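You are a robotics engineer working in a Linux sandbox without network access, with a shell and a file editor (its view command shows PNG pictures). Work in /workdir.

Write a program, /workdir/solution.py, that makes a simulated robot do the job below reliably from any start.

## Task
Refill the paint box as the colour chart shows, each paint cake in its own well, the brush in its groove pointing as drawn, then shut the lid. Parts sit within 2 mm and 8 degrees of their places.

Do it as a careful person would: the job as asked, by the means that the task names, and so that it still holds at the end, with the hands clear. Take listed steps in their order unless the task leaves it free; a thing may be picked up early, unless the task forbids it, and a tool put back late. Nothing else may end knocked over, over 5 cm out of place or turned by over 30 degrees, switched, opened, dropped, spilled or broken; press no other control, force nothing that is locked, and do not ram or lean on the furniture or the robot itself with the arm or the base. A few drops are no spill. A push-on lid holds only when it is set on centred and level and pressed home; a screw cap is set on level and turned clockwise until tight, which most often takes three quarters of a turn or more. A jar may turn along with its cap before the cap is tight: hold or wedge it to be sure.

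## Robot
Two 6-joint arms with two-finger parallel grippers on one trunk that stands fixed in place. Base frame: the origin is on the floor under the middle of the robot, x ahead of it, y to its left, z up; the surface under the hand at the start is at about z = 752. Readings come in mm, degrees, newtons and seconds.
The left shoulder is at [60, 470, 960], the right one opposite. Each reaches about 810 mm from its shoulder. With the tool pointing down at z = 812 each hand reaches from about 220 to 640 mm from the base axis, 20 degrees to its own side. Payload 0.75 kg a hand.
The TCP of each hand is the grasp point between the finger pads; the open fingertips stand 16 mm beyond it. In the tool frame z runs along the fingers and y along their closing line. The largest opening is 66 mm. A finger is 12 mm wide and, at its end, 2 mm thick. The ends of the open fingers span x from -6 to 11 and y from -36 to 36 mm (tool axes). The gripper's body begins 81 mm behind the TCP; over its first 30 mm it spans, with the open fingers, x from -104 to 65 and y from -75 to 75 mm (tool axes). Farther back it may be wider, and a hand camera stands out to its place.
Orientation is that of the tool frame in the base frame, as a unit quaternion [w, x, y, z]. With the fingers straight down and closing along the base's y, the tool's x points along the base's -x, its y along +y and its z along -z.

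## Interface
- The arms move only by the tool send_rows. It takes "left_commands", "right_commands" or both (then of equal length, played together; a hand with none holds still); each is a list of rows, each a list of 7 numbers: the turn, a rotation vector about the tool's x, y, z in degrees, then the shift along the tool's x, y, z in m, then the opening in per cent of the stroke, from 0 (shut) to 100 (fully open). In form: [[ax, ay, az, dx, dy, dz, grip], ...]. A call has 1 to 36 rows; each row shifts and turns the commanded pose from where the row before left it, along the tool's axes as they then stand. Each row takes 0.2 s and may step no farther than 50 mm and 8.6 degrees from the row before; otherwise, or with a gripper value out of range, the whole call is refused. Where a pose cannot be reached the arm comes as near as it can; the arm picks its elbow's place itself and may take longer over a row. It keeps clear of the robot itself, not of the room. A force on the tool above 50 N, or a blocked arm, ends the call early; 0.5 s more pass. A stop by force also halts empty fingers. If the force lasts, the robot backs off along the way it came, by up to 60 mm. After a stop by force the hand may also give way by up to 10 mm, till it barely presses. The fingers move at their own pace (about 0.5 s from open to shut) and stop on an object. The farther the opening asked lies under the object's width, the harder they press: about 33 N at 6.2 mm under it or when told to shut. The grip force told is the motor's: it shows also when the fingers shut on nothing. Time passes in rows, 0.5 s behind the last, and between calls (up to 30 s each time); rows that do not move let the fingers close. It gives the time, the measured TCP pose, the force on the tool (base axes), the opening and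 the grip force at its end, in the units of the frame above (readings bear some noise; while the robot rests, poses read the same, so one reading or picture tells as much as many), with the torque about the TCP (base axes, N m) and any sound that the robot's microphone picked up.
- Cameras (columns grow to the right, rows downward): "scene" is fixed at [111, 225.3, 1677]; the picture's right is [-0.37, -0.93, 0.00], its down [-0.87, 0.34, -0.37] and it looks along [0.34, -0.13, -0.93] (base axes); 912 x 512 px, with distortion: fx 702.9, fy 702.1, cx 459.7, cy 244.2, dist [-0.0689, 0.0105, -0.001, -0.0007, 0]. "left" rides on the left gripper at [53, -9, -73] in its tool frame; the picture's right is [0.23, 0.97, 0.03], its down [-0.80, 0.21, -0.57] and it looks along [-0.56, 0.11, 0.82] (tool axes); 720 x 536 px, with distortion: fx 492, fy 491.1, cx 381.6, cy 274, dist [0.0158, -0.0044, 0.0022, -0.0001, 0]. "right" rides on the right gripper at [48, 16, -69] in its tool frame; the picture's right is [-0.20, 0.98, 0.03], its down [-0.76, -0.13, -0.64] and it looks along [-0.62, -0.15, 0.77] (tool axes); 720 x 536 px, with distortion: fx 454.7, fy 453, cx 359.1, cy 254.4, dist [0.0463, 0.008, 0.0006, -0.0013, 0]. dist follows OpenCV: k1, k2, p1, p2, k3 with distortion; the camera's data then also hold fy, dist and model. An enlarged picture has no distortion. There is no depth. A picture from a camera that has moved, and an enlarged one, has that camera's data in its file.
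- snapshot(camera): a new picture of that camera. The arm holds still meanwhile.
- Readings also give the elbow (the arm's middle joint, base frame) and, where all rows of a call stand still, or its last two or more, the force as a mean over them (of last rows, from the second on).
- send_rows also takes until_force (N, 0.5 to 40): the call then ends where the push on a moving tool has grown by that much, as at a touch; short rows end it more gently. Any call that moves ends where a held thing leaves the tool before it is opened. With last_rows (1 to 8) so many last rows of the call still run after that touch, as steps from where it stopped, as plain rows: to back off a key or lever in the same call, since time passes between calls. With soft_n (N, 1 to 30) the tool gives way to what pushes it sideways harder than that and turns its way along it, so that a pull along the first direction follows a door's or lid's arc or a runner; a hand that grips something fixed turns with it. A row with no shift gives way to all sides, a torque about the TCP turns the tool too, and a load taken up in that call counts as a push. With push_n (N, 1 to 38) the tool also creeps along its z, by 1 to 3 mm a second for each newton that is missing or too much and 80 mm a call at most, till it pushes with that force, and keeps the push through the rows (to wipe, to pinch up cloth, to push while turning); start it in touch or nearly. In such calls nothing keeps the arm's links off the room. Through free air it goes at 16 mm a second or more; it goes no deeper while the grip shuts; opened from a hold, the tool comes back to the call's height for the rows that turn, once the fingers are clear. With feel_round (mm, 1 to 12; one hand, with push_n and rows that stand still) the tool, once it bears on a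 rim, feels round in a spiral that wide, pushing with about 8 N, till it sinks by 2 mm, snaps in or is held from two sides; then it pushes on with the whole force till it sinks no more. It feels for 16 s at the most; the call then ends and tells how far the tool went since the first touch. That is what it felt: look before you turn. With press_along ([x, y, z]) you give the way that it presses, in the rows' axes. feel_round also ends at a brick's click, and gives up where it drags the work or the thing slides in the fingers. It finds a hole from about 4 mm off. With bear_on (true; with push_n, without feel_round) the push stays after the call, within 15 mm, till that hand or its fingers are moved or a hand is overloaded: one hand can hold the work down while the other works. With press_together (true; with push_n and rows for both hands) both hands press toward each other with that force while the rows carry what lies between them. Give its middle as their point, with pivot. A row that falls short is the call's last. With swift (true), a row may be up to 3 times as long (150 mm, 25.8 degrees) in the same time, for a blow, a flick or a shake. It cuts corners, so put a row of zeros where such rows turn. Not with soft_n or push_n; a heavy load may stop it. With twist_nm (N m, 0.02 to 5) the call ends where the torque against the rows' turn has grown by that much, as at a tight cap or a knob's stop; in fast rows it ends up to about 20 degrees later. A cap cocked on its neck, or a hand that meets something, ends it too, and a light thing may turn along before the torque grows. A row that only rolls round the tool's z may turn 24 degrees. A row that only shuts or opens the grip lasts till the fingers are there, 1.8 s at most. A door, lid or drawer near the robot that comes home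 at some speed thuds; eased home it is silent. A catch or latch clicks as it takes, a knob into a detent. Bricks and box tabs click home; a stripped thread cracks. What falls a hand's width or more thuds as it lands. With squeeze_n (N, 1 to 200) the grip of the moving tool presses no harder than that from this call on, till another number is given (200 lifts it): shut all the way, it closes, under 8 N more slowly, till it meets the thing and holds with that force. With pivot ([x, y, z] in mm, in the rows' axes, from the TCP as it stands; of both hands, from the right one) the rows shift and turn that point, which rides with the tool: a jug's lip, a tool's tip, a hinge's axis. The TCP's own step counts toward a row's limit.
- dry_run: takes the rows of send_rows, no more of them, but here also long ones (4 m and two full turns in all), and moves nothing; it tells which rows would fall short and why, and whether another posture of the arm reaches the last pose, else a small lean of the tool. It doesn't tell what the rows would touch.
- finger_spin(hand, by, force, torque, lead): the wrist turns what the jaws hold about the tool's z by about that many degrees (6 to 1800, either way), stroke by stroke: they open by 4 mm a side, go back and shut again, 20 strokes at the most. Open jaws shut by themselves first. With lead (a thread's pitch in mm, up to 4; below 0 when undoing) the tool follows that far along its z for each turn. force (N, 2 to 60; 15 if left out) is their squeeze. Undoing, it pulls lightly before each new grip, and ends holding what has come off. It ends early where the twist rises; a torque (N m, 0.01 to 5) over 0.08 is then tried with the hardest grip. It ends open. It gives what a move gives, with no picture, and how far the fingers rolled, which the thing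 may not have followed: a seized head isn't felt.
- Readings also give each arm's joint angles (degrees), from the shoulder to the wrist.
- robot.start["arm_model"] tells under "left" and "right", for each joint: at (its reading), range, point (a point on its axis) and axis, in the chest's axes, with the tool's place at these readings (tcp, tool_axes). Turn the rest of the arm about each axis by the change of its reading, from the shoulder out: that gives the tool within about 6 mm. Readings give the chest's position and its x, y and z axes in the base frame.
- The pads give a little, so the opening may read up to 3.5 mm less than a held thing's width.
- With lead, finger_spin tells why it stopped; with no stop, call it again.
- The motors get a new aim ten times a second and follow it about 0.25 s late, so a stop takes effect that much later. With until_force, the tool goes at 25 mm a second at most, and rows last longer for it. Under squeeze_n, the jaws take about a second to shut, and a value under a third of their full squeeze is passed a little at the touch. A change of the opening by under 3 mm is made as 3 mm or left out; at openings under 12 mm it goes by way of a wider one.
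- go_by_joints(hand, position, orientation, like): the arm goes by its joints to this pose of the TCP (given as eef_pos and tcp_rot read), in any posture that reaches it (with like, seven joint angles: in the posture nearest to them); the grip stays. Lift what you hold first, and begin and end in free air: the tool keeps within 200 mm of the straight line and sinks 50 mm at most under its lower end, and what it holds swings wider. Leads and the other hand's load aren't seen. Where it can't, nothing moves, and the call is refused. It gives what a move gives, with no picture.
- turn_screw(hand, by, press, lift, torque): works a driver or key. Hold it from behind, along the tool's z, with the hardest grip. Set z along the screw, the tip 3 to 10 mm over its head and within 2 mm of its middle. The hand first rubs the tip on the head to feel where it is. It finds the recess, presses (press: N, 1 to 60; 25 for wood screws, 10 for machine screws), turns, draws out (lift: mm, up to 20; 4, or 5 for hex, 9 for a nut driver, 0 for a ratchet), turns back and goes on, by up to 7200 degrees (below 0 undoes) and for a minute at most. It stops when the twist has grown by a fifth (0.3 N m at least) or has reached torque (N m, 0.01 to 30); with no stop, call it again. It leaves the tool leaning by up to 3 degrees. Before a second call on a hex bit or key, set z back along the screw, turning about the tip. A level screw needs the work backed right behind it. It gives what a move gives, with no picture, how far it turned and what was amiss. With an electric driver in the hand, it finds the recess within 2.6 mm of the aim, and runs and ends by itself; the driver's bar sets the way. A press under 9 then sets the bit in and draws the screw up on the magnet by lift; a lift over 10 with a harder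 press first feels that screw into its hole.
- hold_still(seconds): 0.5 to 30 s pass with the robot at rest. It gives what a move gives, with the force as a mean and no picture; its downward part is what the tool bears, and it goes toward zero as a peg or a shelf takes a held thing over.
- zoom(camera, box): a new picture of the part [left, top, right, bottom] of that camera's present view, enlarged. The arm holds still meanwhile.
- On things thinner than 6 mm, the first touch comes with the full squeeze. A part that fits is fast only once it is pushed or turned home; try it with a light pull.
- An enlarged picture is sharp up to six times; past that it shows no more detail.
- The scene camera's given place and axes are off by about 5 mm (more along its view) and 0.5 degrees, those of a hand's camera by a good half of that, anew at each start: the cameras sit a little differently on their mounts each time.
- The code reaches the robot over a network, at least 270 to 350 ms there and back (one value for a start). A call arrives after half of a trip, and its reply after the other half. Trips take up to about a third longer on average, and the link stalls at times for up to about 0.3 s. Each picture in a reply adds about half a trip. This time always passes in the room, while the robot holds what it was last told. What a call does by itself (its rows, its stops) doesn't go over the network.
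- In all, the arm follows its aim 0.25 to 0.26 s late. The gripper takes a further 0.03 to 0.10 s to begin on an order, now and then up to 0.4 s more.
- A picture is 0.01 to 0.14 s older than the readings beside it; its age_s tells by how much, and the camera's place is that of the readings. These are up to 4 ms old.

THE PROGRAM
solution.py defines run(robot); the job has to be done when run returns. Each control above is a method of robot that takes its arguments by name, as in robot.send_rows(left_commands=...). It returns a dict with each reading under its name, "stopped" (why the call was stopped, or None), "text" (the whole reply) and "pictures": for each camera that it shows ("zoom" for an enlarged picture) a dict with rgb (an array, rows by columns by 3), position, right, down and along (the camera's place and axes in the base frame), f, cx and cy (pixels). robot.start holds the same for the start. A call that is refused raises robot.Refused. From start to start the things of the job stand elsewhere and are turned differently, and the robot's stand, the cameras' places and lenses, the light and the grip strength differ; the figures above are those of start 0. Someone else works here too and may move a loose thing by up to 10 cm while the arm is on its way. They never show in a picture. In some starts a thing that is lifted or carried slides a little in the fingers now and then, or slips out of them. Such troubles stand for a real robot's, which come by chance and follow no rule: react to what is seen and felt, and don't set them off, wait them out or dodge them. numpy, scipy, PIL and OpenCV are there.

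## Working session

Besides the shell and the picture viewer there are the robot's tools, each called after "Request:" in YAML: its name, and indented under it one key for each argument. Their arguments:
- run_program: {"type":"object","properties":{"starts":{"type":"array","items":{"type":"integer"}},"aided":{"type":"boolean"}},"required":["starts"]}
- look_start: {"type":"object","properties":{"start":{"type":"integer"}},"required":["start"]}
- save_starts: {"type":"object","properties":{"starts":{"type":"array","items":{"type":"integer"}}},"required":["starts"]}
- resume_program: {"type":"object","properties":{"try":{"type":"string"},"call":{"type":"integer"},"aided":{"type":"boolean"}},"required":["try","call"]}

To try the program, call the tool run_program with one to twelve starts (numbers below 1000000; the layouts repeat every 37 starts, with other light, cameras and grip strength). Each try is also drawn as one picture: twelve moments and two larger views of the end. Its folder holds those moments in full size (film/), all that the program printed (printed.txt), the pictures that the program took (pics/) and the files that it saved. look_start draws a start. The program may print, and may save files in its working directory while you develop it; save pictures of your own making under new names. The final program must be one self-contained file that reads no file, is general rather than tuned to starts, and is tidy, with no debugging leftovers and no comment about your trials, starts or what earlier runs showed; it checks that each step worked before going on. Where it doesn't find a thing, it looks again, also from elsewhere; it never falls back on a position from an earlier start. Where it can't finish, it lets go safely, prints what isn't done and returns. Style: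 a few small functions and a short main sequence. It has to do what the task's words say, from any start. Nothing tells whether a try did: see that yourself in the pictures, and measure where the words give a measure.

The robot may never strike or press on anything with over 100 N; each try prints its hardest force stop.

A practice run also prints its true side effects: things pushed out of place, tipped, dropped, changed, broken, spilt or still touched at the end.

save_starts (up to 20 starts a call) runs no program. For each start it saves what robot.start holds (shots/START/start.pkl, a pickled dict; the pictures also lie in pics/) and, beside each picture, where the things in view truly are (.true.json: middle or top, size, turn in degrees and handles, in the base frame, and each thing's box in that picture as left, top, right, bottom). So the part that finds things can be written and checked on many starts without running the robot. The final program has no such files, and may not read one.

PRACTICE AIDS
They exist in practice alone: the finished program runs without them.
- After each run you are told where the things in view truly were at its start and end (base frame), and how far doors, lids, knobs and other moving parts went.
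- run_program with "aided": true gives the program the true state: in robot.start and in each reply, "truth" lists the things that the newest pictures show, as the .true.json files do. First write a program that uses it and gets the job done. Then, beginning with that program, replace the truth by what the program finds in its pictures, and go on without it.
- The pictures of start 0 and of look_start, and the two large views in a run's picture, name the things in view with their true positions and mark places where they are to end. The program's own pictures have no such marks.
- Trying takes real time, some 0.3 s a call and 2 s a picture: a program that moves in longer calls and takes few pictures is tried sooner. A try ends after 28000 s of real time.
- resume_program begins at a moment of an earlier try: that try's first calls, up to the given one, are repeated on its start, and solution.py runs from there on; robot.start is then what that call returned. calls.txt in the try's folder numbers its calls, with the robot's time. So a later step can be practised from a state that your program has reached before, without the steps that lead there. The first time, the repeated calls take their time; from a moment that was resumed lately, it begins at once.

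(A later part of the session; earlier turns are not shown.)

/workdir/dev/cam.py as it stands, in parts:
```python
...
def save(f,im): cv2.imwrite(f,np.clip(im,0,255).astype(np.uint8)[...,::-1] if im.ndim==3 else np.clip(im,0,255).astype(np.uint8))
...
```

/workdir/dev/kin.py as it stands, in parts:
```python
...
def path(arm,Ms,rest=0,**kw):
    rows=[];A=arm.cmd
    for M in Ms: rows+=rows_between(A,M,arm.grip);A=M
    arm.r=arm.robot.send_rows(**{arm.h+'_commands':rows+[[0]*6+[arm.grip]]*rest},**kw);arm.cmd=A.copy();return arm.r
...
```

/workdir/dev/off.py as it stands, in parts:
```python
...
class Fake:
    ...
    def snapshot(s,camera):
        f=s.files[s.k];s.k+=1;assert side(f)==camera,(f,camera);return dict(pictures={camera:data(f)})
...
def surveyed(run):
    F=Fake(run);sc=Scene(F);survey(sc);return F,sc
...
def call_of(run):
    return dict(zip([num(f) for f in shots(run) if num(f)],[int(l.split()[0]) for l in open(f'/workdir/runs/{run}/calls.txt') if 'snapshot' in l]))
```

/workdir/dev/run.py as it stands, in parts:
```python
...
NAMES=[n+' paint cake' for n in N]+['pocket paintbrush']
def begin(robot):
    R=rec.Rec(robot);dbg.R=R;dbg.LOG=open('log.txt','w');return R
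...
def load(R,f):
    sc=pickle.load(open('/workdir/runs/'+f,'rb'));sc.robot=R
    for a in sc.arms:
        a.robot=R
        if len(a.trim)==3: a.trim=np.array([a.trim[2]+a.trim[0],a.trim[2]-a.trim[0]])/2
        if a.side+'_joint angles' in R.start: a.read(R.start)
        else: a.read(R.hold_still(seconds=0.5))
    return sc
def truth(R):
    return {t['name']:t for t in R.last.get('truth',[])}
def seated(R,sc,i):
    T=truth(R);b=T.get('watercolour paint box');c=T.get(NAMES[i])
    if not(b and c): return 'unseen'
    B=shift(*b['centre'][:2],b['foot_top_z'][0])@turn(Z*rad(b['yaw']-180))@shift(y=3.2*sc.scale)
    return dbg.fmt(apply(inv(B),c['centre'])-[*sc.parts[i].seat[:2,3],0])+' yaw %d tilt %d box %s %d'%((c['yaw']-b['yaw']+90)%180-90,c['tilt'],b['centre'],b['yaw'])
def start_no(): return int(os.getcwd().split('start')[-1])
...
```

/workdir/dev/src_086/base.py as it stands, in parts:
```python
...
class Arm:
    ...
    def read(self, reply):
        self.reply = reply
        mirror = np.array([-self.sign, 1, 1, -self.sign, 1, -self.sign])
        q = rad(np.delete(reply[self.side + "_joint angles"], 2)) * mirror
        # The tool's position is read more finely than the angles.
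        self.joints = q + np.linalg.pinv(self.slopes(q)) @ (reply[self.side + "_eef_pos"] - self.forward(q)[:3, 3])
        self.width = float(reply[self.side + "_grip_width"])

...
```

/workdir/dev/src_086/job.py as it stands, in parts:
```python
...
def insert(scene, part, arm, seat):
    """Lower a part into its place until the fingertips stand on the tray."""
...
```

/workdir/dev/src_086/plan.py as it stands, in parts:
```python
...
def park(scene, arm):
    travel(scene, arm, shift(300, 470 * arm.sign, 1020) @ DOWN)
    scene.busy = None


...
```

View /workdir/v.png

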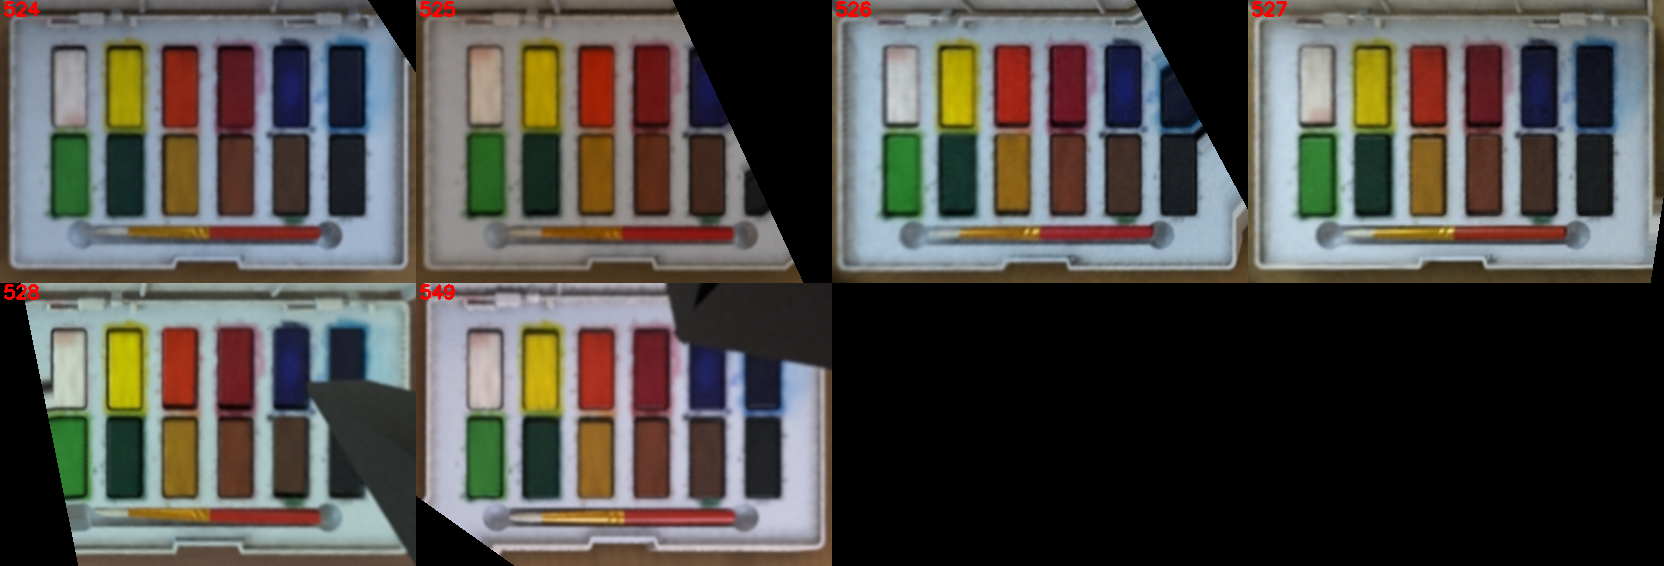

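Request:
run_program:
  starts: [529,530,531,532,533,534]

```text
start 529: the program ran to its end; ended at 1307 s after 676 calls; force stops 0; side effects: none; picture: runs/088_start529/film.png
truly, at the start (base frame, mm): watercolour paint box middle [371.0, 220.0, 763.0], turned 106.0 degrees; light green paint cake middle [492.0, -56.0, 757.0], turned -114.0 degrees; white paint cake middle [445.0, -104.0, 757.0], turned -24.0 degrees; dark green paint cake middle [380.0, 25.0, 757.0], turned -8.0 degrees; yellow paint cake middle [377.0, -52.0, 757.0], turned 110.0 degrees; ochre paint cake middle [330.0, 55.0, 757.0], turned -144.0 degrees; scarlet paint cake middle [459.0, 87.0, 757.0], turned 126.0 degrees; light brown paint cake middle [476.0, 44.0, 757.0], turned 94.0 degrees; crimson paint cake middle [344.0, -95.0, 757.0], turned 178.0 degrees; dark brown paint cake middle [452.0, -13.0, 757.0], turned 114.0 degrees; bright blue paint cake middle [414.0, -77.0, 757.0], turned 37.0 degrees; black paint cake middle [383.0, 109.0, 757.0], turned 79.0 degrees; dark blue paint cake middle [421.0, 41.0, 757.0], turned -25.0 degrees; pocket paintbrush middle [375.0, 368.0, 756.0], turned -149.0 degrees; paint box lid middle [448.0, 243.0, 813.0], turned to 122.0 degrees (shut 0.0, open 122.0); colour chart middle [582.0, 254.0, 888.0], turned -84.0 degrees
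truly, at the end (base frame, mm): watercolour paint box middle [376.0, 215.0, 763.0], turned 104.0 degrees; paint box lid middle [374.0, 214.0, 777.0], turned to -0.0 degrees (shut 0.0, open 122.0); colour chart middle [582.0, 254.0, 888.0], turned -84.0 degrees; bauble card middle [561.0, 647.0, 754.0], turned -72.0 degrees
truly, parts that move: paint box lid turns from 0 (shut) to 122 (open) degrees: 122 at the start, -0 to 122 on the way, -0 at the end; art book cover turns from 0 (shut) to 180 (open) degrees: -0 at the start, -0 to -0 on the way, -0 at the end
Trying again: paint cake 1 is not where it was

start 530: the program ran to its end; ended at 1687 s after 814 calls; force stops 0; side effects: none; picture: runs/088_start530/film.png
truly, at the start (base frame, mm): watercolour paint box middle [483.0, 65.0, 758.0], turned 43.0 degrees; light green paint cake middle [546.0, -97.0, 753.0], turned 169.0 degrees; white paint cake middle [374.0, -227.0, 753.0], turned -145.0 degrees; dark green paint cake middle [410.0, -114.0, 753.0], turned -62.0 degrees; yellow paint cake middle [434.0, -147.0, 753.0], turned 89.0 degrees; ochre paint cake middle [496.0, -73.0, 753.0], turned 121.0 degrees; scarlet paint cake middle [531.0, -129.0, 753.0], turned 73.0 degrees; light brown paint cake middle [425.0, -24.0, 753.0], turned -21.0 degrees; crimson paint cake middle [475.0, -263.0, 753.0], turned 85.0 degrees; dark brown paint cake middle [511.0, -280.0, 753.0], turned -4.0 degrees; bright blue paint cake middle [376.0, -174.0, 753.0], turned -158.0 degrees; black paint cake middle [511.0, -220.0, 753.0], turned 48.0 degrees; dark blue paint cake middle [482.0, -118.0, 753.0], turned 175.0 degrees; pocket paintbrush middle [461.0, 221.0, 752.0], turned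 60.0 degrees; paint box lid middle [531.0, 13.0, 802.0], turned to 122.0 degrees (shut 0.0, open 122.0); colour chart middle [678.0, 35.0, 885.0], turned -100.0 degrees
truly, at the end (base frame, mm): watercolour paint box middle [498.0, 52.0, 758.0], turned 44.0 degrees; rinsing bowl middle [571.0, -514.0, 781.0], turned -63.0 degrees; sponge middle [636.0, -379.0, 767.0]
truly, parts that move: paint box lid turns from 0 (shut) to 122 (open) degrees: 122 at the start, -0 to 122 on the way, -0 at the end
Trying again: paint cake 9 is not where it was

start 531: the program ran to its end; ended at 1584 s after 766 calls; force stops 0; side effects: none; picture: runs/088_start531/film.png
truly, at the start (base frame, mm): watercolour paint box middle [388.0, 144.0, 762.0], turned -159.0 degrees; light green paint cake middle [504.0, -155.0, 757.0], turned 10.0 degrees; white paint cake middle [453.0, 37.0, 757.0], turned 92.0 degrees; dark green paint cake middle [379.0, -228.0, 757.0], turned 81.0 degrees; yellow paint cake middle [342.0, -97.0, 757.0], turned 163.0 degrees; ochre paint cake middle [371.0, -59.0, 757.0], turned 33.0 degrees; scarlet paint cake middle [372.0, 9.0, 757.0], turned -59.0 degrees; light brown paint cake middle [332.0, 24.0, 757.0], turned 156.0 degrees; crimson paint cake middle [377.0, -154.0, 757.0], turned -149.0 degrees; dark brown paint cake middle [468.0, -137.0, 757.0], turned 178.0 degrees; bright blue paint cake middle [496.0, -93.0, 757.0], turned 48.0 degrees; black paint cake middle [422.0, -164.0, 757.0], turned -158.0 degrees; dark blue paint cake middle [334.0, -46.0, 757.0], turned 17.0 degrees; pocket paintbrush middle [407.0, 357.0, 755.0], turned 32.0 degrees; paint box lid middle [363.0, 210.0, 806.0], turned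 to 122.0 degrees (shut 0.0, open 122.0); colour chart middle [592.0, 146.0, 888.0], turned -87.0 degrees
truly, at the end (base frame, mm): watercolour paint box middle [388.0, 144.0, 762.0], turned -160.0 degrees; rinsing bowl middle [604.0, -465.0, 785.0], turned -89.0 degrees; bauble card middle [593.0, 547.0, 754.0], turned -79.0 degrees; paint box lid middle [389.0, 142.0, 774.0], turned to -0.0 degrees (shut 0.0, open 122.0); pencil middle [649.0, 442.0, 758.0], turned -12.0 degrees; plain gift card middle [582.0, 669.0, 754.0], turned -91.0 degrees
truly, parts that move: paint box lid turns from 0 (shut) to 122 (open) degrees: 122 at the start, -0 to 122 on the way, -0 at the end
Trying again: paint cake 12 is not where it was

start 532: the program ran to its end; ended at 1702 s after 875 calls; force stops 0; side effects: none; picture: runs/088_start532/film.png
truly, at the start (base frame, mm): watercolour paint box middle [516.0, 85.0, 766.0], turned 78.0 degrees; light green paint cake middle [377.0, -222.0, 761.0], turned -42.0 degrees; white paint cake middle [530.0, -113.0, 761.0], turned 124.0 degrees; dark green paint cake middle [431.0, -65.0, 761.0], turned 32.0 degrees; yellow paint cake middle [410.0, -132.0, 761.0], turned 39.0 degrees; ochre paint cake middle [464.0, -133.0, 761.0], turned -167.0 degrees; scarlet paint cake middle [482.0, -93.0, 761.0], turned 61.0 degrees; light brown paint cake middle [485.0, -175.0, 761.0], turned 162.0 degrees; crimson paint cake middle [534.0, -262.0, 761.0], turned -99.0 degrees; dark brown paint cake middle [442.0, -226.0, 761.0], turned 90.0 degrees; bright blue paint cake middle [559.0, -55.0, 761.0], turned -151.0 degrees; black paint cake middle [472.0, -40.0, 761.0], turned 90.0 degrees; dark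 blue paint cake middle [422.0, -185.0, 761.0], turned 3.0 degrees; pocket paintbrush middle [627.0, 265.0, 760.0], turned -165.0 degrees; paint box lid middle [589.0, 70.0, 812.0], turned to 122.0 degrees (shut 0.0, open 122.0); colour chart middle [711.0, 28.0, 892.0], turned -103.0 degrees
truly, at the end (base frame, mm): watercolour paint box middle [531.0, 70.0, 766.0], turned 79.0 degrees; sponge middle [582.0, -403.0, 775.0]; rinsing bowl middle [579.0, -602.0, 785.0], turned -129.0 degrees
truly, parts that move: paint box lid turns from 0 (shut) to 122 (open) degrees: 122 at the start, 0 to 122 on the way, -0 at the end
Trying again: paint cake 1 is not where it was

start 533: the program ran to its end; ended at 1186 s after 602 calls; force stops 0; side effects: none; picture: runs/088_start533/film.png
truly, at the start (base frame, mm): watercolour paint box middle [331.0, 146.0, 748.0], turned 147.0 degrees; light green paint cake middle [341.0, -88.0, 744.0], turned -128.0 degrees; white paint cake middle [360.0, -182.0, 744.0], turned 52.0 degrees; dark green paint cake middle [326.0, -201.0, 744.0], turned -166.0 degrees; yellow paint cake middle [229.0, -57.0, 744.0], turned -108.0 degrees; ochre paint cake middle [304.0, -163.0, 744.0], turned 160.0 degrees; scarlet paint cake middle [316.0, -47.0, 744.0], turned -12.0 degrees; light brown paint cake middle [261.0, 8.0, 744.0], turned -14.0 degrees; crimson paint cake middle [342.0, -122.0, 744.0], turned 62.0 degrees; dark brown paint cake middle [383.0, -27.0, 744.0], turned -18.0 degrees; bright blue paint cake middle [236.0, 65.0, 744.0], turned -137.0 degrees; black paint cake middle [296.0, 18.0, 744.0], turned -2.0 degrees; dark blue paint cake middle [341.0, 14.0, 744.0], turned -22.0 degrees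; pocket paintbrush middle [266.0, 357.0, 742.0], turned 82.0 degrees; paint box lid middle [369.0, 205.0, 792.0], turned to 122.0 degrees (shut 0.0, open 122.0); colour chart middle [515.0, 129.0, 875.0], turned -96.0 degrees
truly, at the end (base frame, mm): watercolour paint box middle [330.0, 147.0, 748.0], turned 147.0 degrees; rinsing bowl middle [480.0, -499.0, 772.0], turned -114.0 degrees; sponge middle [522.0, -364.0, 758.0]; bauble card middle [570.0, 528.0, 741.0], turned -131.0 degrees; paint box lid middle [329.0, 145.0, 761.0], turned to -0.0 degrees (shut 0.0, open 122.0); rubber stamp middle [664.0, 478.0, 779.0], turned -108.0 degrees; plain gift card middle [594.0, 654.0, 741.0], turned -101.0 degrees; colour chart middle [515.0, 129.0, 875.0], turned -96.0 degrees
truly, parts that move: paint box lid turns from 0 (shut) to 122 (open) degrees: 122 at the start, -0 to 122 on the way, -0 at the end

start 534: the program ran to its end; ended at 1803 s after 920 calls; force stops 0; side effects: none; picture: runs/088_start534/film.png
truly, at the start (base frame, mm): watercolour paint box middle [432.0, 39.0, 767.0], turned -178.0 degrees; light green paint cake middle [374.0, -145.0, 761.0], turned 133.0 degrees; white paint cake middle [384.0, -71.0, 761.0], turned -116.0 degrees; dark green paint cake middle [439.0, -256.0, 761.0], turned 59.0 degrees; yellow paint cake middle [347.0, -103.0, 761.0], turned -121.0 degrees; ochre paint cake middle [382.0, -257.0, 761.0], turned 85.0 degrees; scarlet paint cake middle [431.0, -205.0, 761.0], turned -22.0 degrees; light brown paint cake middle [321.0, -149.0, 761.0], turned -62.0 degrees; crimson paint cake middle [387.0, -184.0, 761.0], turned 131.0 degrees; dark brown paint cake middle [428.0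, -163.0, 761.0], turned 106.0 degrees; bright blue paint cake middle [451.0, -51.0, 761.0], turned 40.0 degrees; black paint cake middle [437.0, -90.0, 761.0], turned 83.0 degrees; dark blue paint cake middle [484.0, -225.0, 761.0], turned 18.0 degrees; pocket paintbrush middle [480.0, 246.0, 760.0], turned 155.0 degrees; paint box lid middle [429.0, 115.0, 814.0], turned to 122.0 degrees (shut 0.0, open 122.0); colour chart middle [638.0, 41.0, 893.0], turned -102.0 degrees
truly, at the end (base frame, mm): watercolour paint box middle [470.0, 91.0, 767.0], turned -166.0 degrees; rinsing bowl middle [560.0, -572.0, 789.0], turned -94.0 degrees; sponge middle [605.0, -361.0, 775.0]
truly, parts that move: paint box lid turns from 0 (shut) to 122 (open) degrees: 122 at the start, -0 to 122 on the way, -0 at the end
Trying again: the paint box has moved
```

Request:
save_starts:
  starts: [529,530,531,532,533,534]

```text
shots/529: start.pkl, pics/000_scene.true.json, pics/000_right.true.json, pics/000_left.true.json
shots/530: start.pkl, pics/000_scene.true.json, pics/000_right.true.json, pics/000_left.true.json
shots/531: start.pkl, pics/000_scene.true.json, pics/000_right.true.json, pics/000_left.true.json
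shots/532: start.pkl, pics/000_scene.true.json, pics/000_right.true.json, pics/000_left.true.json
shots/533: start.pkl, pics/000_scene.true.json, pics/000_right.true.json, pics/000_left.true.json
shots/534: start.pkl, pics/000_scene.true.json, pics/000_right.true.json, pics/000_left.true.json
```

```bash
cd /workdir && timeout 560 python dev/verify.py 088
```

```text
088_start529 713 box match 0.82 brush dx -0.9 dy 0.6 yaw -2.0 cakes max dx 1.2 dy 2.0 yaw 7.8
088_start530 854 box match 0.96 brush dx 6.7 dy 0.1 yaw 0.7 cakes max dx 1.2 dy 1.5 yaw 1.1
088_start531 808 box match 0.75 brush dx 0.2 dy -0.8 yaw -0.0 cakes max dx 2.0 dy 1.6 yaw 8.8
088_start532 918 box match 0.99 brush dx 0.0 dy 0.3 yaw -0.5 cakes max dx 1.7 dy 1.7 yaw 0.5
088_start533 637 box match 0.95 brush dx 1.1 dy -0.3 yaw -0.4 cakes max dx 1.2 dy 1.4 yaw 0.4
088_start534 962 box match 0.95 brush dx 0.8 dy 0.0 yaw 0.5 cakes max dx 2.0 dy 1.8 yaw 1.9
```

View /workdir/v.png

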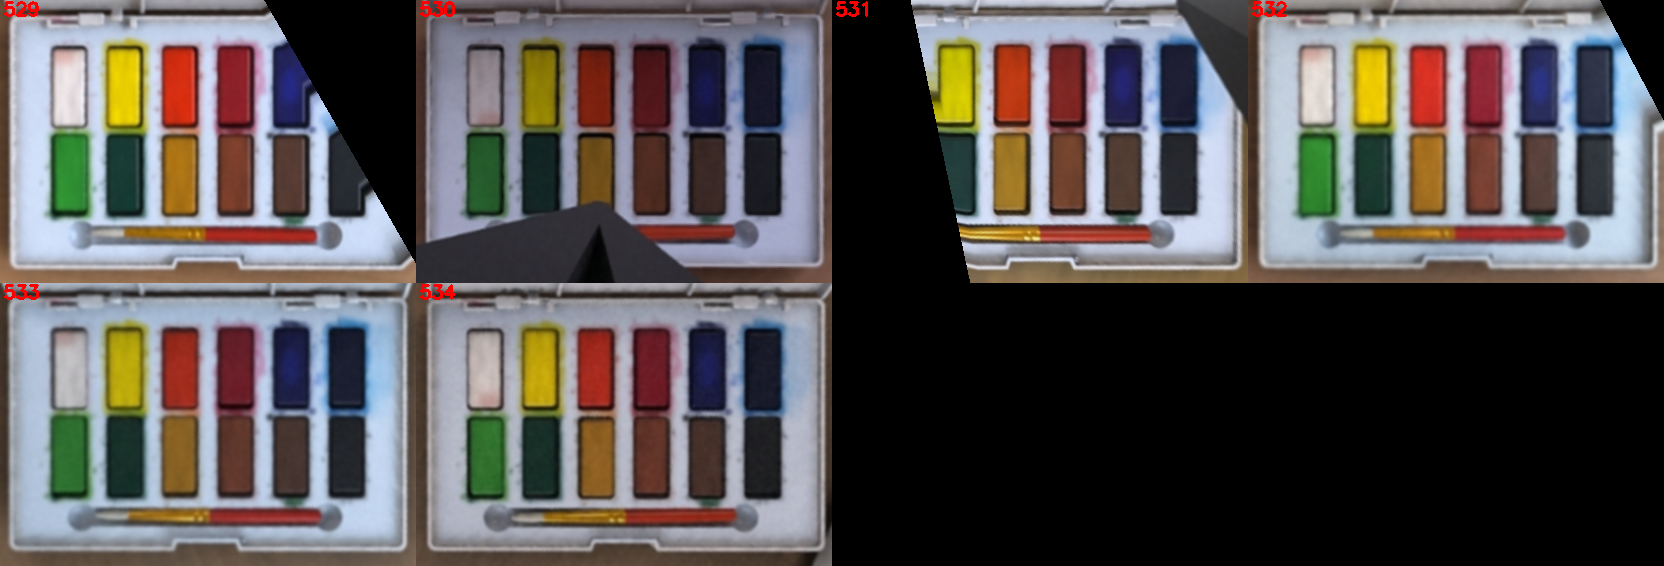

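View /workdir/runs/088_start534/film.png

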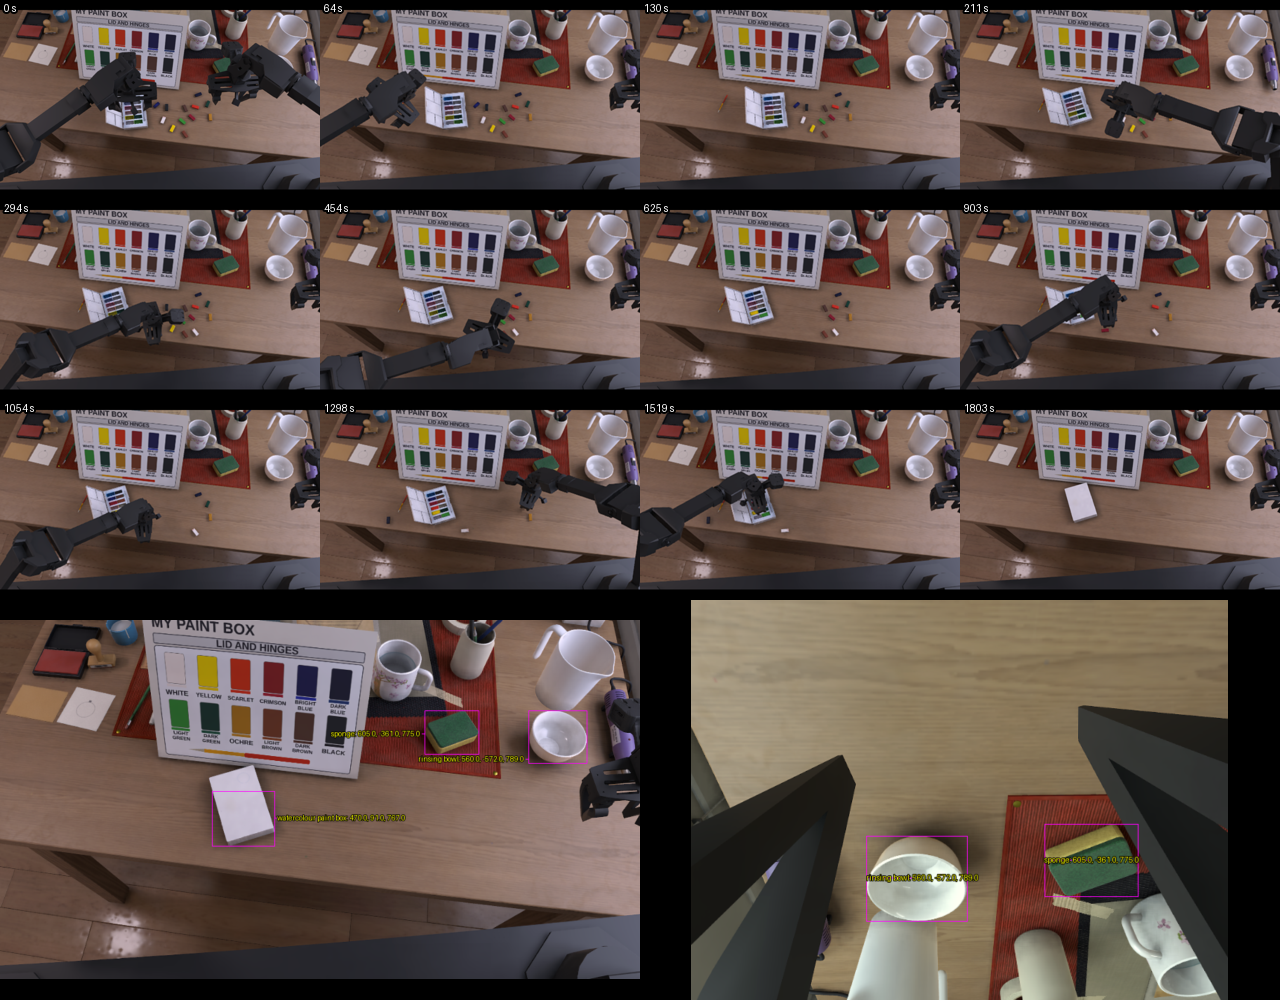

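```bash
cd /workdir && timeout 500 python dev/vbrush.py 086 088; cat > dev/drv_truth.py <<'E'
import sys;sys.path[:0]=['/workdir/src','/workdir/dev']
from run import *
def run(robot):
    R=begin(robot);s=start_no();sc=load(R,('086' if s<529 or s==549 else '088')+f'_start{s}/surveyed.pkl')
    T={t['name']:t for t in robot.start['truth']}
    for a in sc.arms: a.aim=None
    sc.busy=min(sc.arms,key=lambda a:norm((a.pose-sc.box)[:3,3]));park(sc,sc.busy)
    R.snapshot(camera='scene');T.update(truth(R));R.last['truth']=list(T.values())
    for i,n in enumerate(NAMES): print(n.split(' paint')[0],seated(R,sc,i).split(' box')[0])
E
python - <<'E'
import sys;sys.path.insert(0,'dev')
from off import *
for d in sorted(glob.glob('runs/08[68]*')):
    run=os.path.basename(d);C=call_of(run);calls=open(d+'/calls.txt').read().split('\n')
    for n,c in list(C.items())[::-1][:9]:
        t=[float(l.split()[1]) for l in calls[c-1:c+3] if l]
        if len(t)==4 and t[2]-t[1]>6.5 and all('send_rows' in l for l in calls[c:c+3]): break
    print(run,n,c,len(calls))
print([l for l in open('runs/088_start534/calls.txt').read().split('\n') if l and 125<float(l.split()[1])<215])
print([(n,c) for n,c in call_of('088_start534').items() if 30<c<90])
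E
```

```text
086_start524 762: 1.3 1.0 -0.7 m0.38 | 759: 1.0 0.1 0.0 m0.70 | 756: 0.6 1.1 -0.7 m0.60
086_start525 643: -1.1 -1.7 -2.0 m0.23 | 641: 0.1 -0.5 0.2 m0.55 | 638: 2.8 1.3 2.9 m0.20
086_start526 831: 0.9 -1.0 -0.1 m0.49 | 828: 1.2 0.5 0.4 m0.63 | 825: 0.6 0.7 0.5 m0.36
086_start527 840: 0.0 -1.0 0.0 m0.55 | 838: -0.6 0.6 -0.0 m0.85 | 835: -0.8 0.9 -0.4 m0.33
086_start528 1038: 1.0 -0.9 -0.2 m0.72 | 1036: 0.9 -0.4 -0.7 m0.81 | 1033: 0.2 0.3 -1.1 m0.27
086_start549 908: 0.7 -0.7 -0.4 m0.45 | 906: 0.3 -0.2 0.3 m0.55 | 896: 0.2 -0.4 -0.3 m0.94
088_start529 713: -1.0 0.7 -2.0 m0.71 | 710: -0.6 0.5 -0.9 m0.54 | 705: 0.9 -3.3 4.0 m0.17
088_start530 854: 5.7 0.1 0.7 m0.42 | 846: 0.1 0.4 1.2 m0.85 | 843: -0.2 0.6 0.9 m0.62
088_start531 808: 0.4 -1.0 -0.1 m0.77 | 806: 0.1 -0.8 -0.5 m0.84 | 802: -0.9 -1.0 0.2 m0.74
088_start532 918: -0.1 0.4 -0.5 m0.80 | 915: -0.4 0.5 -0.1 m0.53 | 910: 0.2 -0.5 -0.6 m0.35
088_start533 639: 1.3 -0.9 0.4 m0.42 | 637: 1.1 -0.3 -0.4 m0.94 | 634: 0.6 0.6 -0.5 m0.73
088_start534 964: 0.9 -2.7 5.8 m0.16 | 962: 0.7 0.1 0.4 m0.90 | 959: 0.7 0.0 1.2 m0.77
086_start524 762 705 721
086_start525 643 589 605
086_start526 831 772 788
086_start527 840 780 796
086_start528 1038 974 991
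086_start549 908 845 863
088_start529 716 661 677
088_start530 864 803 815
088_start531 808 750 767
088_start532 920 860 876
088_start533 639 587 603
088_start534 964 903 921
['49 129.7 s send_rows', '50 133.8 s send_rows', '51 134.1 s snapshot', '52 138.5 s send_rows', '53 138.8 s snapshot', '54 142.3 s send_rows', '55 142.6 s snapshot', '56 146.9 s send_rows', '57 147.2 s snapshot', '58 151.7 s send_rows', '59 151.9 s snapshot', '60 155.3 s send_rows', '61 155.6 s snapshot', '62 160.9 s send_rows', '63 161.2 s snapshot', '64 164.4 s send_rows', '65 164.8 s snapshot', '66 167.2 s send_rows', '67 169.2 s send_rows', '68 169.4 s snapshot', '69 170.7 s go_by_joints', '70 173.1 s send_rows', '71 175.5 s send_rows', '72 177.9 s send_rows', '73 180.3 s send_rows', '74 182.7 s send_rows', '75 185.2 s send_rows', '76 186.2 s send_rows', '77 187.8 s send_rows', '78 189.7 s send_rows', '79 190.0 s snapshot', '80 197.4 s send_rows', '81 199.8 s send_rows', '82 201.8 s send_rows', '83 202.8 s go_by_joints', '84 203.8 s send_rows', '85 205.3 s send_rows', '86 207.1 s send_rows', '87 211.3 s send_rows', '88 211.6 s snapshot', '89 214.8 s send_rows']
[(39, 31), (42, 33), (46, 36), (48, 38), (51, 40), (53, 42), (56, 44), (58, 46), (61, 48), (65, 51), (68, 53), (70, 55), (73, 57), (75, 59), (78, 61), (80, 63), (83, 65), (86, 68), (99, 79), (110, 88)]
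```

View /workdir/v.png

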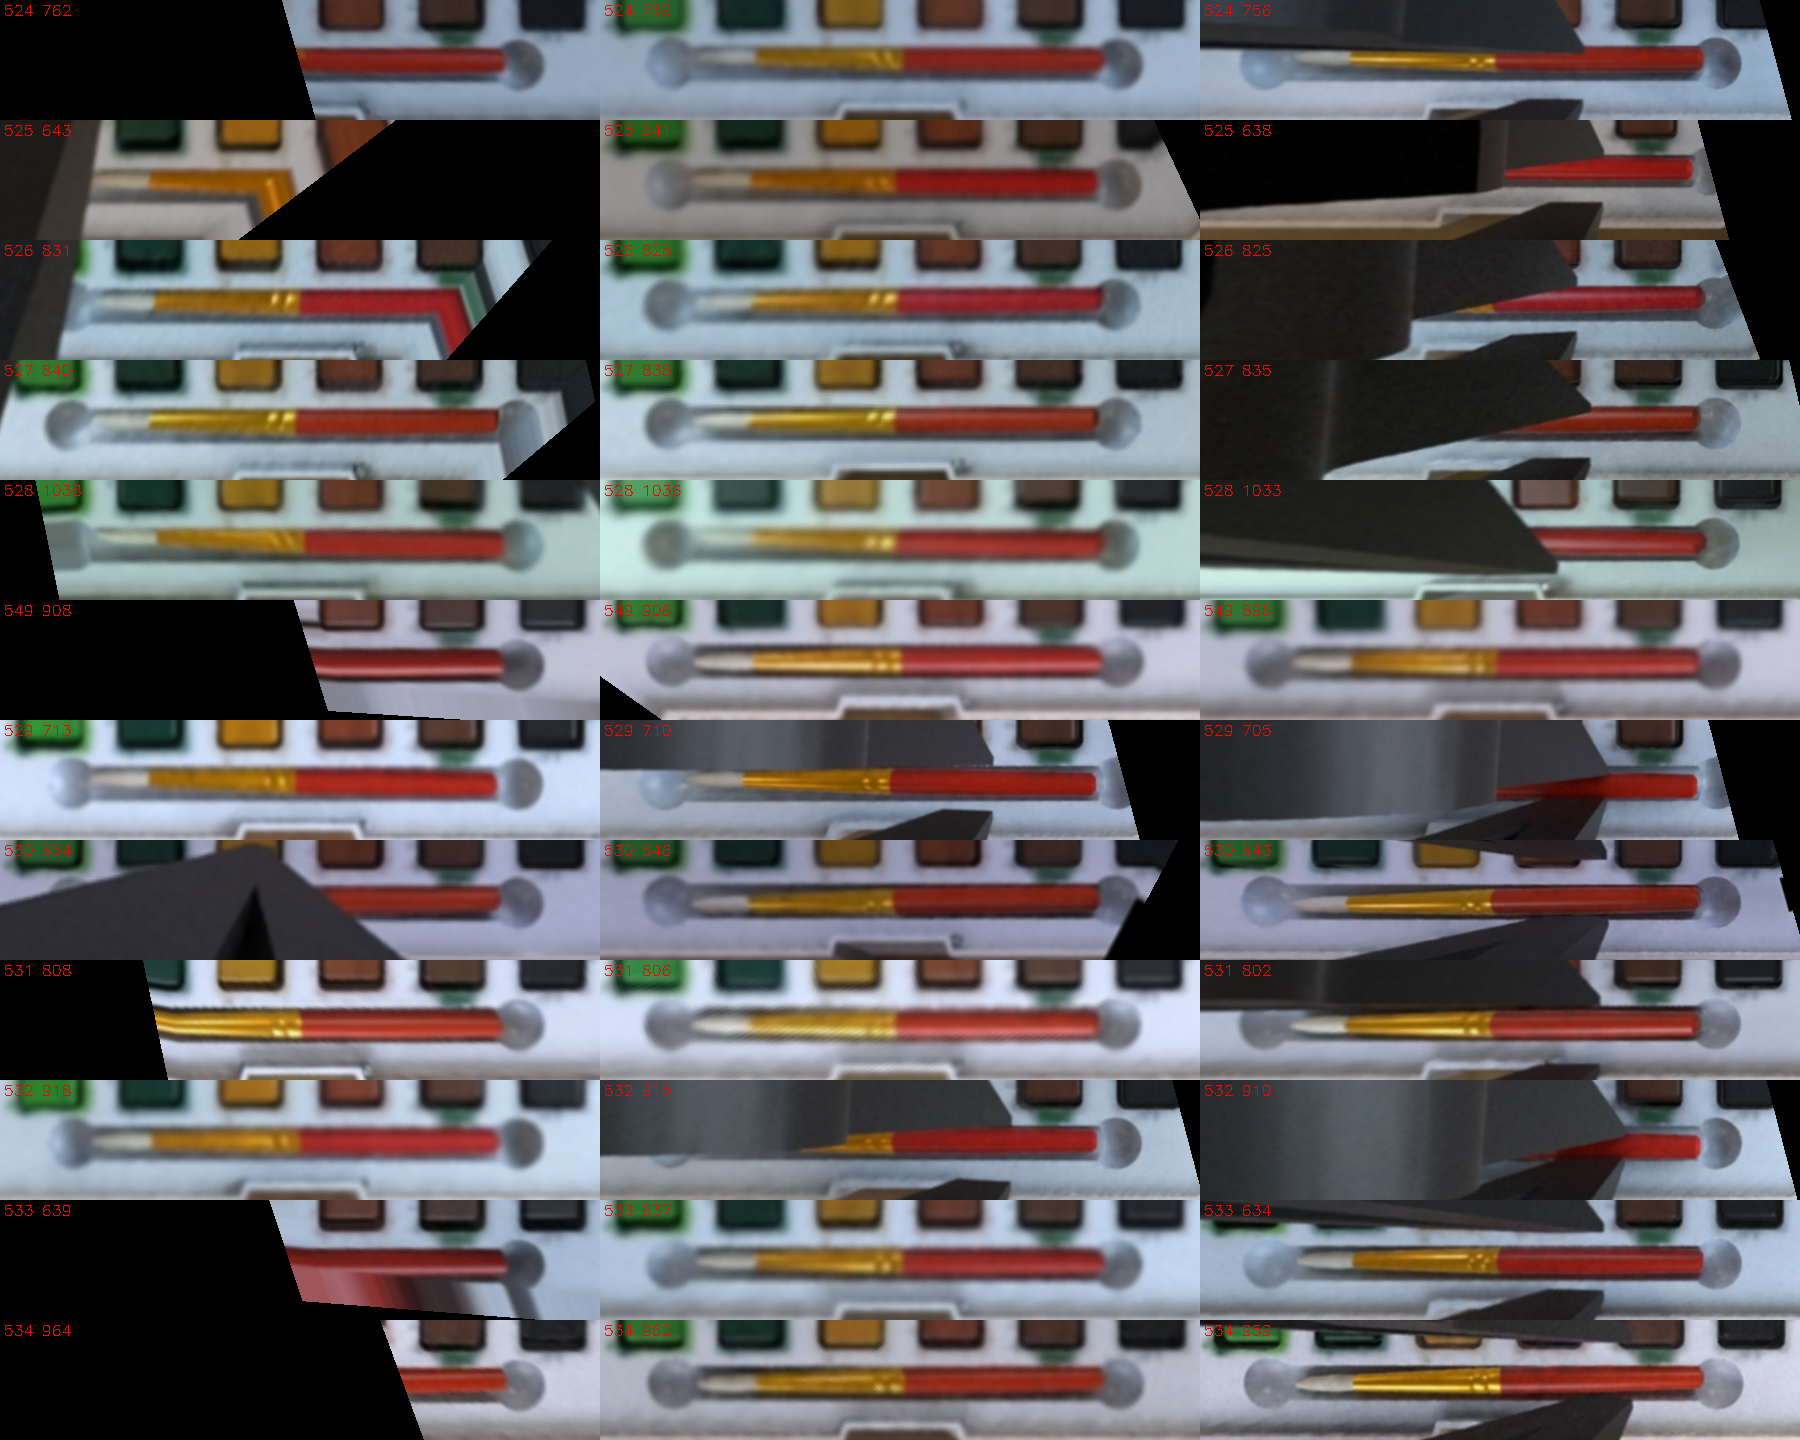

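```bash
cd /workdir && cp dev/drv_truth.py solution.py
```

```text
(no output)
```

Request:
resume_program:
  try: "088_start531"
  call: 750
  aided: true

```text
start 531: the program ran to its end; ended at 1544 s after 3 calls; force stops 0; side effects: none; picture: runs/090_start531/film.png
truly, at the start (base frame, mm): watercolour paint box middle [388.0, 144.0, 762.0], turned -159.0 degrees; light green paint cake middle [504.0, -155.0, 757.0], turned 10.0 degrees; white paint cake middle [453.0, 37.0, 757.0], turned 92.0 degrees; dark green paint cake middle [379.0, -228.0, 757.0], turned 81.0 degrees; yellow paint cake middle [342.0, -97.0, 757.0], turned 163.0 degrees; ochre paint cake middle [371.0, -59.0, 757.0], turned 33.0 degrees; scarlet paint cake middle [372.0, 9.0, 757.0], turned -59.0 degrees; light brown paint cake middle [332.0, 24.0, 757.0], turned 156.0 degrees; crimson paint cake middle [377.0, -154.0, 757.0], turned -149.0 degrees; dark brown paint cake middle [468.0, -137.0, 757.0], turned 178.0 degrees; bright blue paint cake middle [496.0, -93.0, 757.0], turned 48.0 degrees; black paint cake middle [422.0, -164.0, 757.0], turned -158.0 degrees; dark blue paint cake middle [334.0, -46.0, 757.0], turned 17.0 degrees; pocket paintbrush middle [407.0, 357.0, 755.0], turned 32.0 degrees; paint box lid middle [363.0, 210.0, 806.0], turned to 122.0 degrees (shut 0.0, open 122.0); colour chart middle [592.0, 146.0, 888.0], turned -87.0 degrees
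truly, at the end (base frame, mm): watercolour paint box middle [388.0, 144.0, 762.0], turned -160.0 degrees; dark green paint cake middle [366.0, 123.0, 764.0], turned -159.0 degrees; yellow paint cake middle [354.0, 152.0, 764.0], turned 21.0 degrees; ochre paint cake middle [382.0, 130.0, 764.0], turned 20.0 degrees; scarlet paint cake middle [373.0, 159.0, 764.0], turned -160.0 degrees; light brown paint cake middle [401.0, 137.0, 764.0], turned -160.0 degrees; crimson paint cake middle [390.0, 166.0, 764.0], turned -159.0 degrees; dark brown paint cake middle [420.0, 144.0, 764.0], turned -159.0 degrees; bright blue paint cake middle [408.0, 172.0, 764.0], turned 21.0 degrees; black paint cake middle [437.0, 150.0, 764.0], turned 21.0 degrees; dark blue paint cake middle [426.0, 180.0, 764.0], turned -160.0 degrees; pocket paintbrush middle [399.0, 113.0, 766.0], turned -159.0 degrees; paint box lid middle [363.0, 210.0, 806.0], turned to 122.0 degrees (shut 0.0, open 122.0); rinsing bowl middle [604.0, -465.0, 785.0], turned -89.0 degrees; bauble card middle [593.0, 547.0, 754.0], turned -79.0 degrees; felt pen middle [632.0, 394.0, 761.0], turned -89.0 degrees
truly, parts that move: paint box lid turns from 0 (shut) to 122 (open) degrees: 122 at the start, 122 to 122 on the way, 122 at the end
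white [0.74 -0.08 11.00] yaw 1 tilt 0
yellow [-0.22 0.69 11.00] yaw 1 tilt 0
scarlet [0.70 0.77 11.00] yaw 0 tilt 0
crimson [-0.26 1.53 11.00] yaw 1 tilt 0
bright blue [-0.63 1.01 11.00] yaw 1 tilt 0
dark blue [-0.30 2.37 11.00] yaw 0 tilt 0
light green [0.22 -0.01 11.00] yaw 0 tilt 0
dark green [1.14 0.07 11.00] yaw 1 tilt 0
ochre [-0.76 1.17 11.00] yaw 0 tilt 0
light brown [0.16 1.25 11.00] yaw 0 tilt 0
dark brown [1.07 1.33 11.00] yaw 1 tilt 0
black [-0.23 1.15 11.00] yaw 1 tilt 0
pocket [0.89 0.31 13.00] yaw 1 tilt 0
```

Request:
resume_program:
  try: "086_start528"
  call: 974
  aided: true

```text
start 528: the program ran to its end; ended at 1951 s after 3 calls; force stops 0; side effects: none; picture: runs/091_start528/film.png
truly, at the start (base frame, mm): watercolour paint box middle [539.0, 110.0, 757.0], turned -114.0 degrees; light green paint cake middle [492.0, -142.0, 752.0], turned 54.0 degrees; white paint cake middle [377.0, -154.0, 752.0], turned 12.0 degrees; dark green paint cake middle [431.0, -56.0, 752.0], turned 174.0 degrees; yellow paint cake middle [495.0, -99.0, 752.0], turned 24.0 degrees; ochre paint cake middle [517.0, -207.0, 752.0], turned -59.0 degrees; scarlet paint cake middle [471.0, -41.0, 752.0], turned 152.0 degrees; light brown paint cake middle [360.0, -207.0, 752.0], turned 174.0 degrees; crimson paint cake middle [469.0, -218.0, 752.0], turned -107.0 degrees; dark brown paint cake middle [447.0, -114.0, 752.0], turned 88.0 degrees; bright blue paint cake middle [518.0, -44.0, 752.0], turned 104.0 degrees; black paint cake middle [415.0, -213.0, 752.0], turned 45.0 degrees; dark blue paint cake middle [516.0, -281.0, 752.0], turned -86.0 degrees; pocket paintbrush middle [537.0, 235.0, 751.0], turned 147.0 degrees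; paint box lid middle [472.0, 139.0, 803.0], turned to 122.0 degrees (shut 0.0, open 122.0); colour chart middle [695.0, 30.0, 884.0], turned -103.0 degrees
truly, at the end (base frame, mm): watercolour paint box middle [546.0, 105.0, 757.0], turned -111.0 degrees; light green paint cake middle [540.0, 54.0, 760.0], turned 69.0 degrees; white paint cake middle [511.0, 65.0, 760.0], turned 69.0 degrees; dark green paint cake middle [547.0, 72.0, 760.0], turned -111.0 degrees; yellow paint cake middle [518.0, 84.0, 760.0], turned 69.0 degrees; ochre paint cake middle [555.0, 91.0, 760.0], turned -111.0 degrees; scarlet paint cake middle [523.0, 102.0, 760.0], turned 68.0 degrees; light brown paint cake middle [562.0, 109.0, 760.0], turned -111.0 degrees; crimson paint cake middle [531.0, 121.0, 760.0], turned -111.0 degrees; dark brown paint cake middle [567.0, 128.0, 760.0], turned 68.0 degrees; bright blue paint cake middle [538.0, 139.0, 760.0], turned -111.0 degrees; black paint cake middle [574.0, 147.0, 760.0], turned 69.0 degrees; dark blue paint cake middle [545.0, 158.0, 760.0], turned -111.0 degrees; pocket paintbrush middle [577.0, 93.0, 762.0], turned -112.0 degrees; sponge middle [593.0, -447.0, 767.0]; rinsing bowl middle [597.0, -602.0, 778.0], turned -62.0 degrees
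truly, parts that move: paint box lid turns from 0 (shut) to 122 (open) degrees: 122 at the start, 122 to 122 on the way, 122 at the end
white [-0.06 -0.69 12.00] yaw 0 tilt 0
yellow [0.26 -0.42 12.00] yaw 0 tilt 0
scarlet [-1.08 1.36 12.00] yaw -1 tilt 0
crimson [-0.40 0.70 12.00] yaw 0 tilt 0
bright blue [-1.02 0.62 12.00] yaw 0 tilt 0
dark blue [-0.71 0.89 12.00] yaw 0 tilt 0
light green [0.07 -0.02 12.00] yaw 0 tilt 0
dark green [-0.55 -0.10 12.00] yaw 0 tilt 0
ochre [0.12 -0.76 12.00] yaw 0 tilt 0
light brown [-0.50 -0.85 12.00] yaw 0 tilt 0
dark brown [-0.90 1.29 12.00] yaw -1 tilt 0
black [-0.58 1.57 12.00] yaw 0 tilt 0
pocket [1.10 0.99 14.00] yaw -1 tilt 0
```

Request:
resume_program:
  try: "086_start525"
  call: 589
  aided: true

```text
start 525: the program ran to its end; ended at 1161 s after 3 calls; force stops 0; side effects: none; picture: runs/092_start525/film.png
truly, at the start (base frame, mm): watercolour paint box middle [305.0, 38.0, 763.0], turned 81.0 degrees; light green paint cake middle [270.0, -204.0, 758.0], turned 171.0 degrees; white paint cake middle [349.0, -255.0, 758.0], turned 62.0 degrees; dark green paint cake middle [299.0, -289.0, 758.0], turned -117.0 degrees; ochre paint cake middle [229.0, -157.0, 758.0], turned 166.0 degrees; scarlet paint cake middle [232.0, -92.0, 758.0], turned -170.0 degrees; light brown paint cake middle [323.0, -71.0, 758.0], turned 17.0 degrees; crimson paint cake middle [302.0, -229.0, 758.0], turned -24.0 degrees; dark brown paint cake middle [338.0, -146.0, 758.0], turned -162.0 degrees; bright blue paint cake middle [276.0, -70.0, 758.0], turned 170.0 degrees; black paint cake middle [287.0, -126.0, 758.0], turned 177.0 degrees; dark blue paint cake middle [349.0, -209.0, 758.0], turned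 -115.0 degrees; pocket paintbrush middle [376.0, 319.0, 757.0], turned 105.0 degrees; paint box lid middle [380.0, 26.0, 811.0], turned to 122.0 degrees (shut 0.0, open 122.0); colour chart middle [512.0, 27.0, 890.0], turned -98.0 degrees; sponge middle [484.0, -393.0, 772.0]
truly, at the end (base frame, mm): watercolour paint box middle [306.0, 38.0, 763.0], turned 81.0 degrees; light green paint cake middle [302.0, 91.0, 766.0], turned 81.0 degrees; white paint cake middle [334.0, 86.0, 766.0], turned -99.0 degrees; dark green paint cake middle [299.0, 71.0, 766.0], turned 81.0 degrees; yellow paint cake middle [330.0, 66.0, 766.0], turned -99.0 degrees; ochre paint cake middle [295.0, 50.0, 766.0], turned -99.0 degrees; scarlet paint cake middle [327.0, 45.0, 766.0], turned -99.0 degrees; light brown paint cake middle [292.0, 30.0, 766.0], turned -99.0 degrees; crimson paint cake middle [325.0, 24.0, 766.0], turned -99.0 degrees; dark brown paint cake middle [288.0, 10.0, 766.0], turned 81.0 degrees; bright blue paint cake middle [321.0, 4.0, 766.0], turned 81.0 degrees; black paint cake middle [286.0, -11.0, 766.0], turned 81.0 degrees; dark blue paint cake middle [318.0, -16.0, 766.0], turned 81.0 degrees; pocket paintbrush middle [272.0, 45.0, 769.0], turned 81.0 degrees; rinsing bowl middle [432.0, -587.0, 786.0], turned -116.0 degrees; sponge middle [484.0, -393.0, 772.0]
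truly, parts that move: paint box lid turns from 0 (shut) to 122 (open) degrees: 122 at the start, 122 to 122 on the way, 122 at the end
white [-0.07 0.39 12.00] yaw 0 tilt 0
yellow [-0.38 -0.43 12.00] yaw 0 tilt 0
scarlet [0.14 -0.11 12.00] yaw 0 tilt 0
crimson [0.51 1.20 12.00] yaw 0 tilt 0
bright blue [0.20 0.38 12.00] yaw 0 tilt 0
dark blue [-0.26 0.54 12.00] yaw 0 tilt 0
light green [-0.00 0.90 12.00] yaw 0 tilt 0
dark green [-0.47 1.06 12.00] yaw 0 tilt 0
ochre [0.21 0.40 12.00] yaw 0 tilt 0
light brown [-0.25 0.56 12.00] yaw 0 tilt 0
dark brown [-0.56 -0.26 12.00] yaw 0 tilt 0
black [-0.19 1.05 12.00] yaw 0 tilt 0
pocket [-0.35 0.85 15.00] yaw 0 tilt 0
```

```bash
cd /workdir && cp dev/solution_086.py solution.py && python - <<'E'
from PIL import Image, ImageDraw
import glob,json
fs=[glob.glob('runs/088_start534/pics/%03d_*.png'%n)[0] for n in (73,75,78,80,83,86,99,110)]
out=Image.new('RGB',(4*400,2*298))
for i,f in enumerate(fs):
    im=Image.open(f).convert('RGB').resize((400,298))
    ImageDraw.Draw(im).text((4,4),f.split('/')[-1]+' '+str(json.load(open(f[:-4]+'.json'))['position']),fill=(255,255,0))
    out.paste(im,((i%4)*400,(i//4)*298))
out.save('v534.png')
E
```

```text
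(no output)
```

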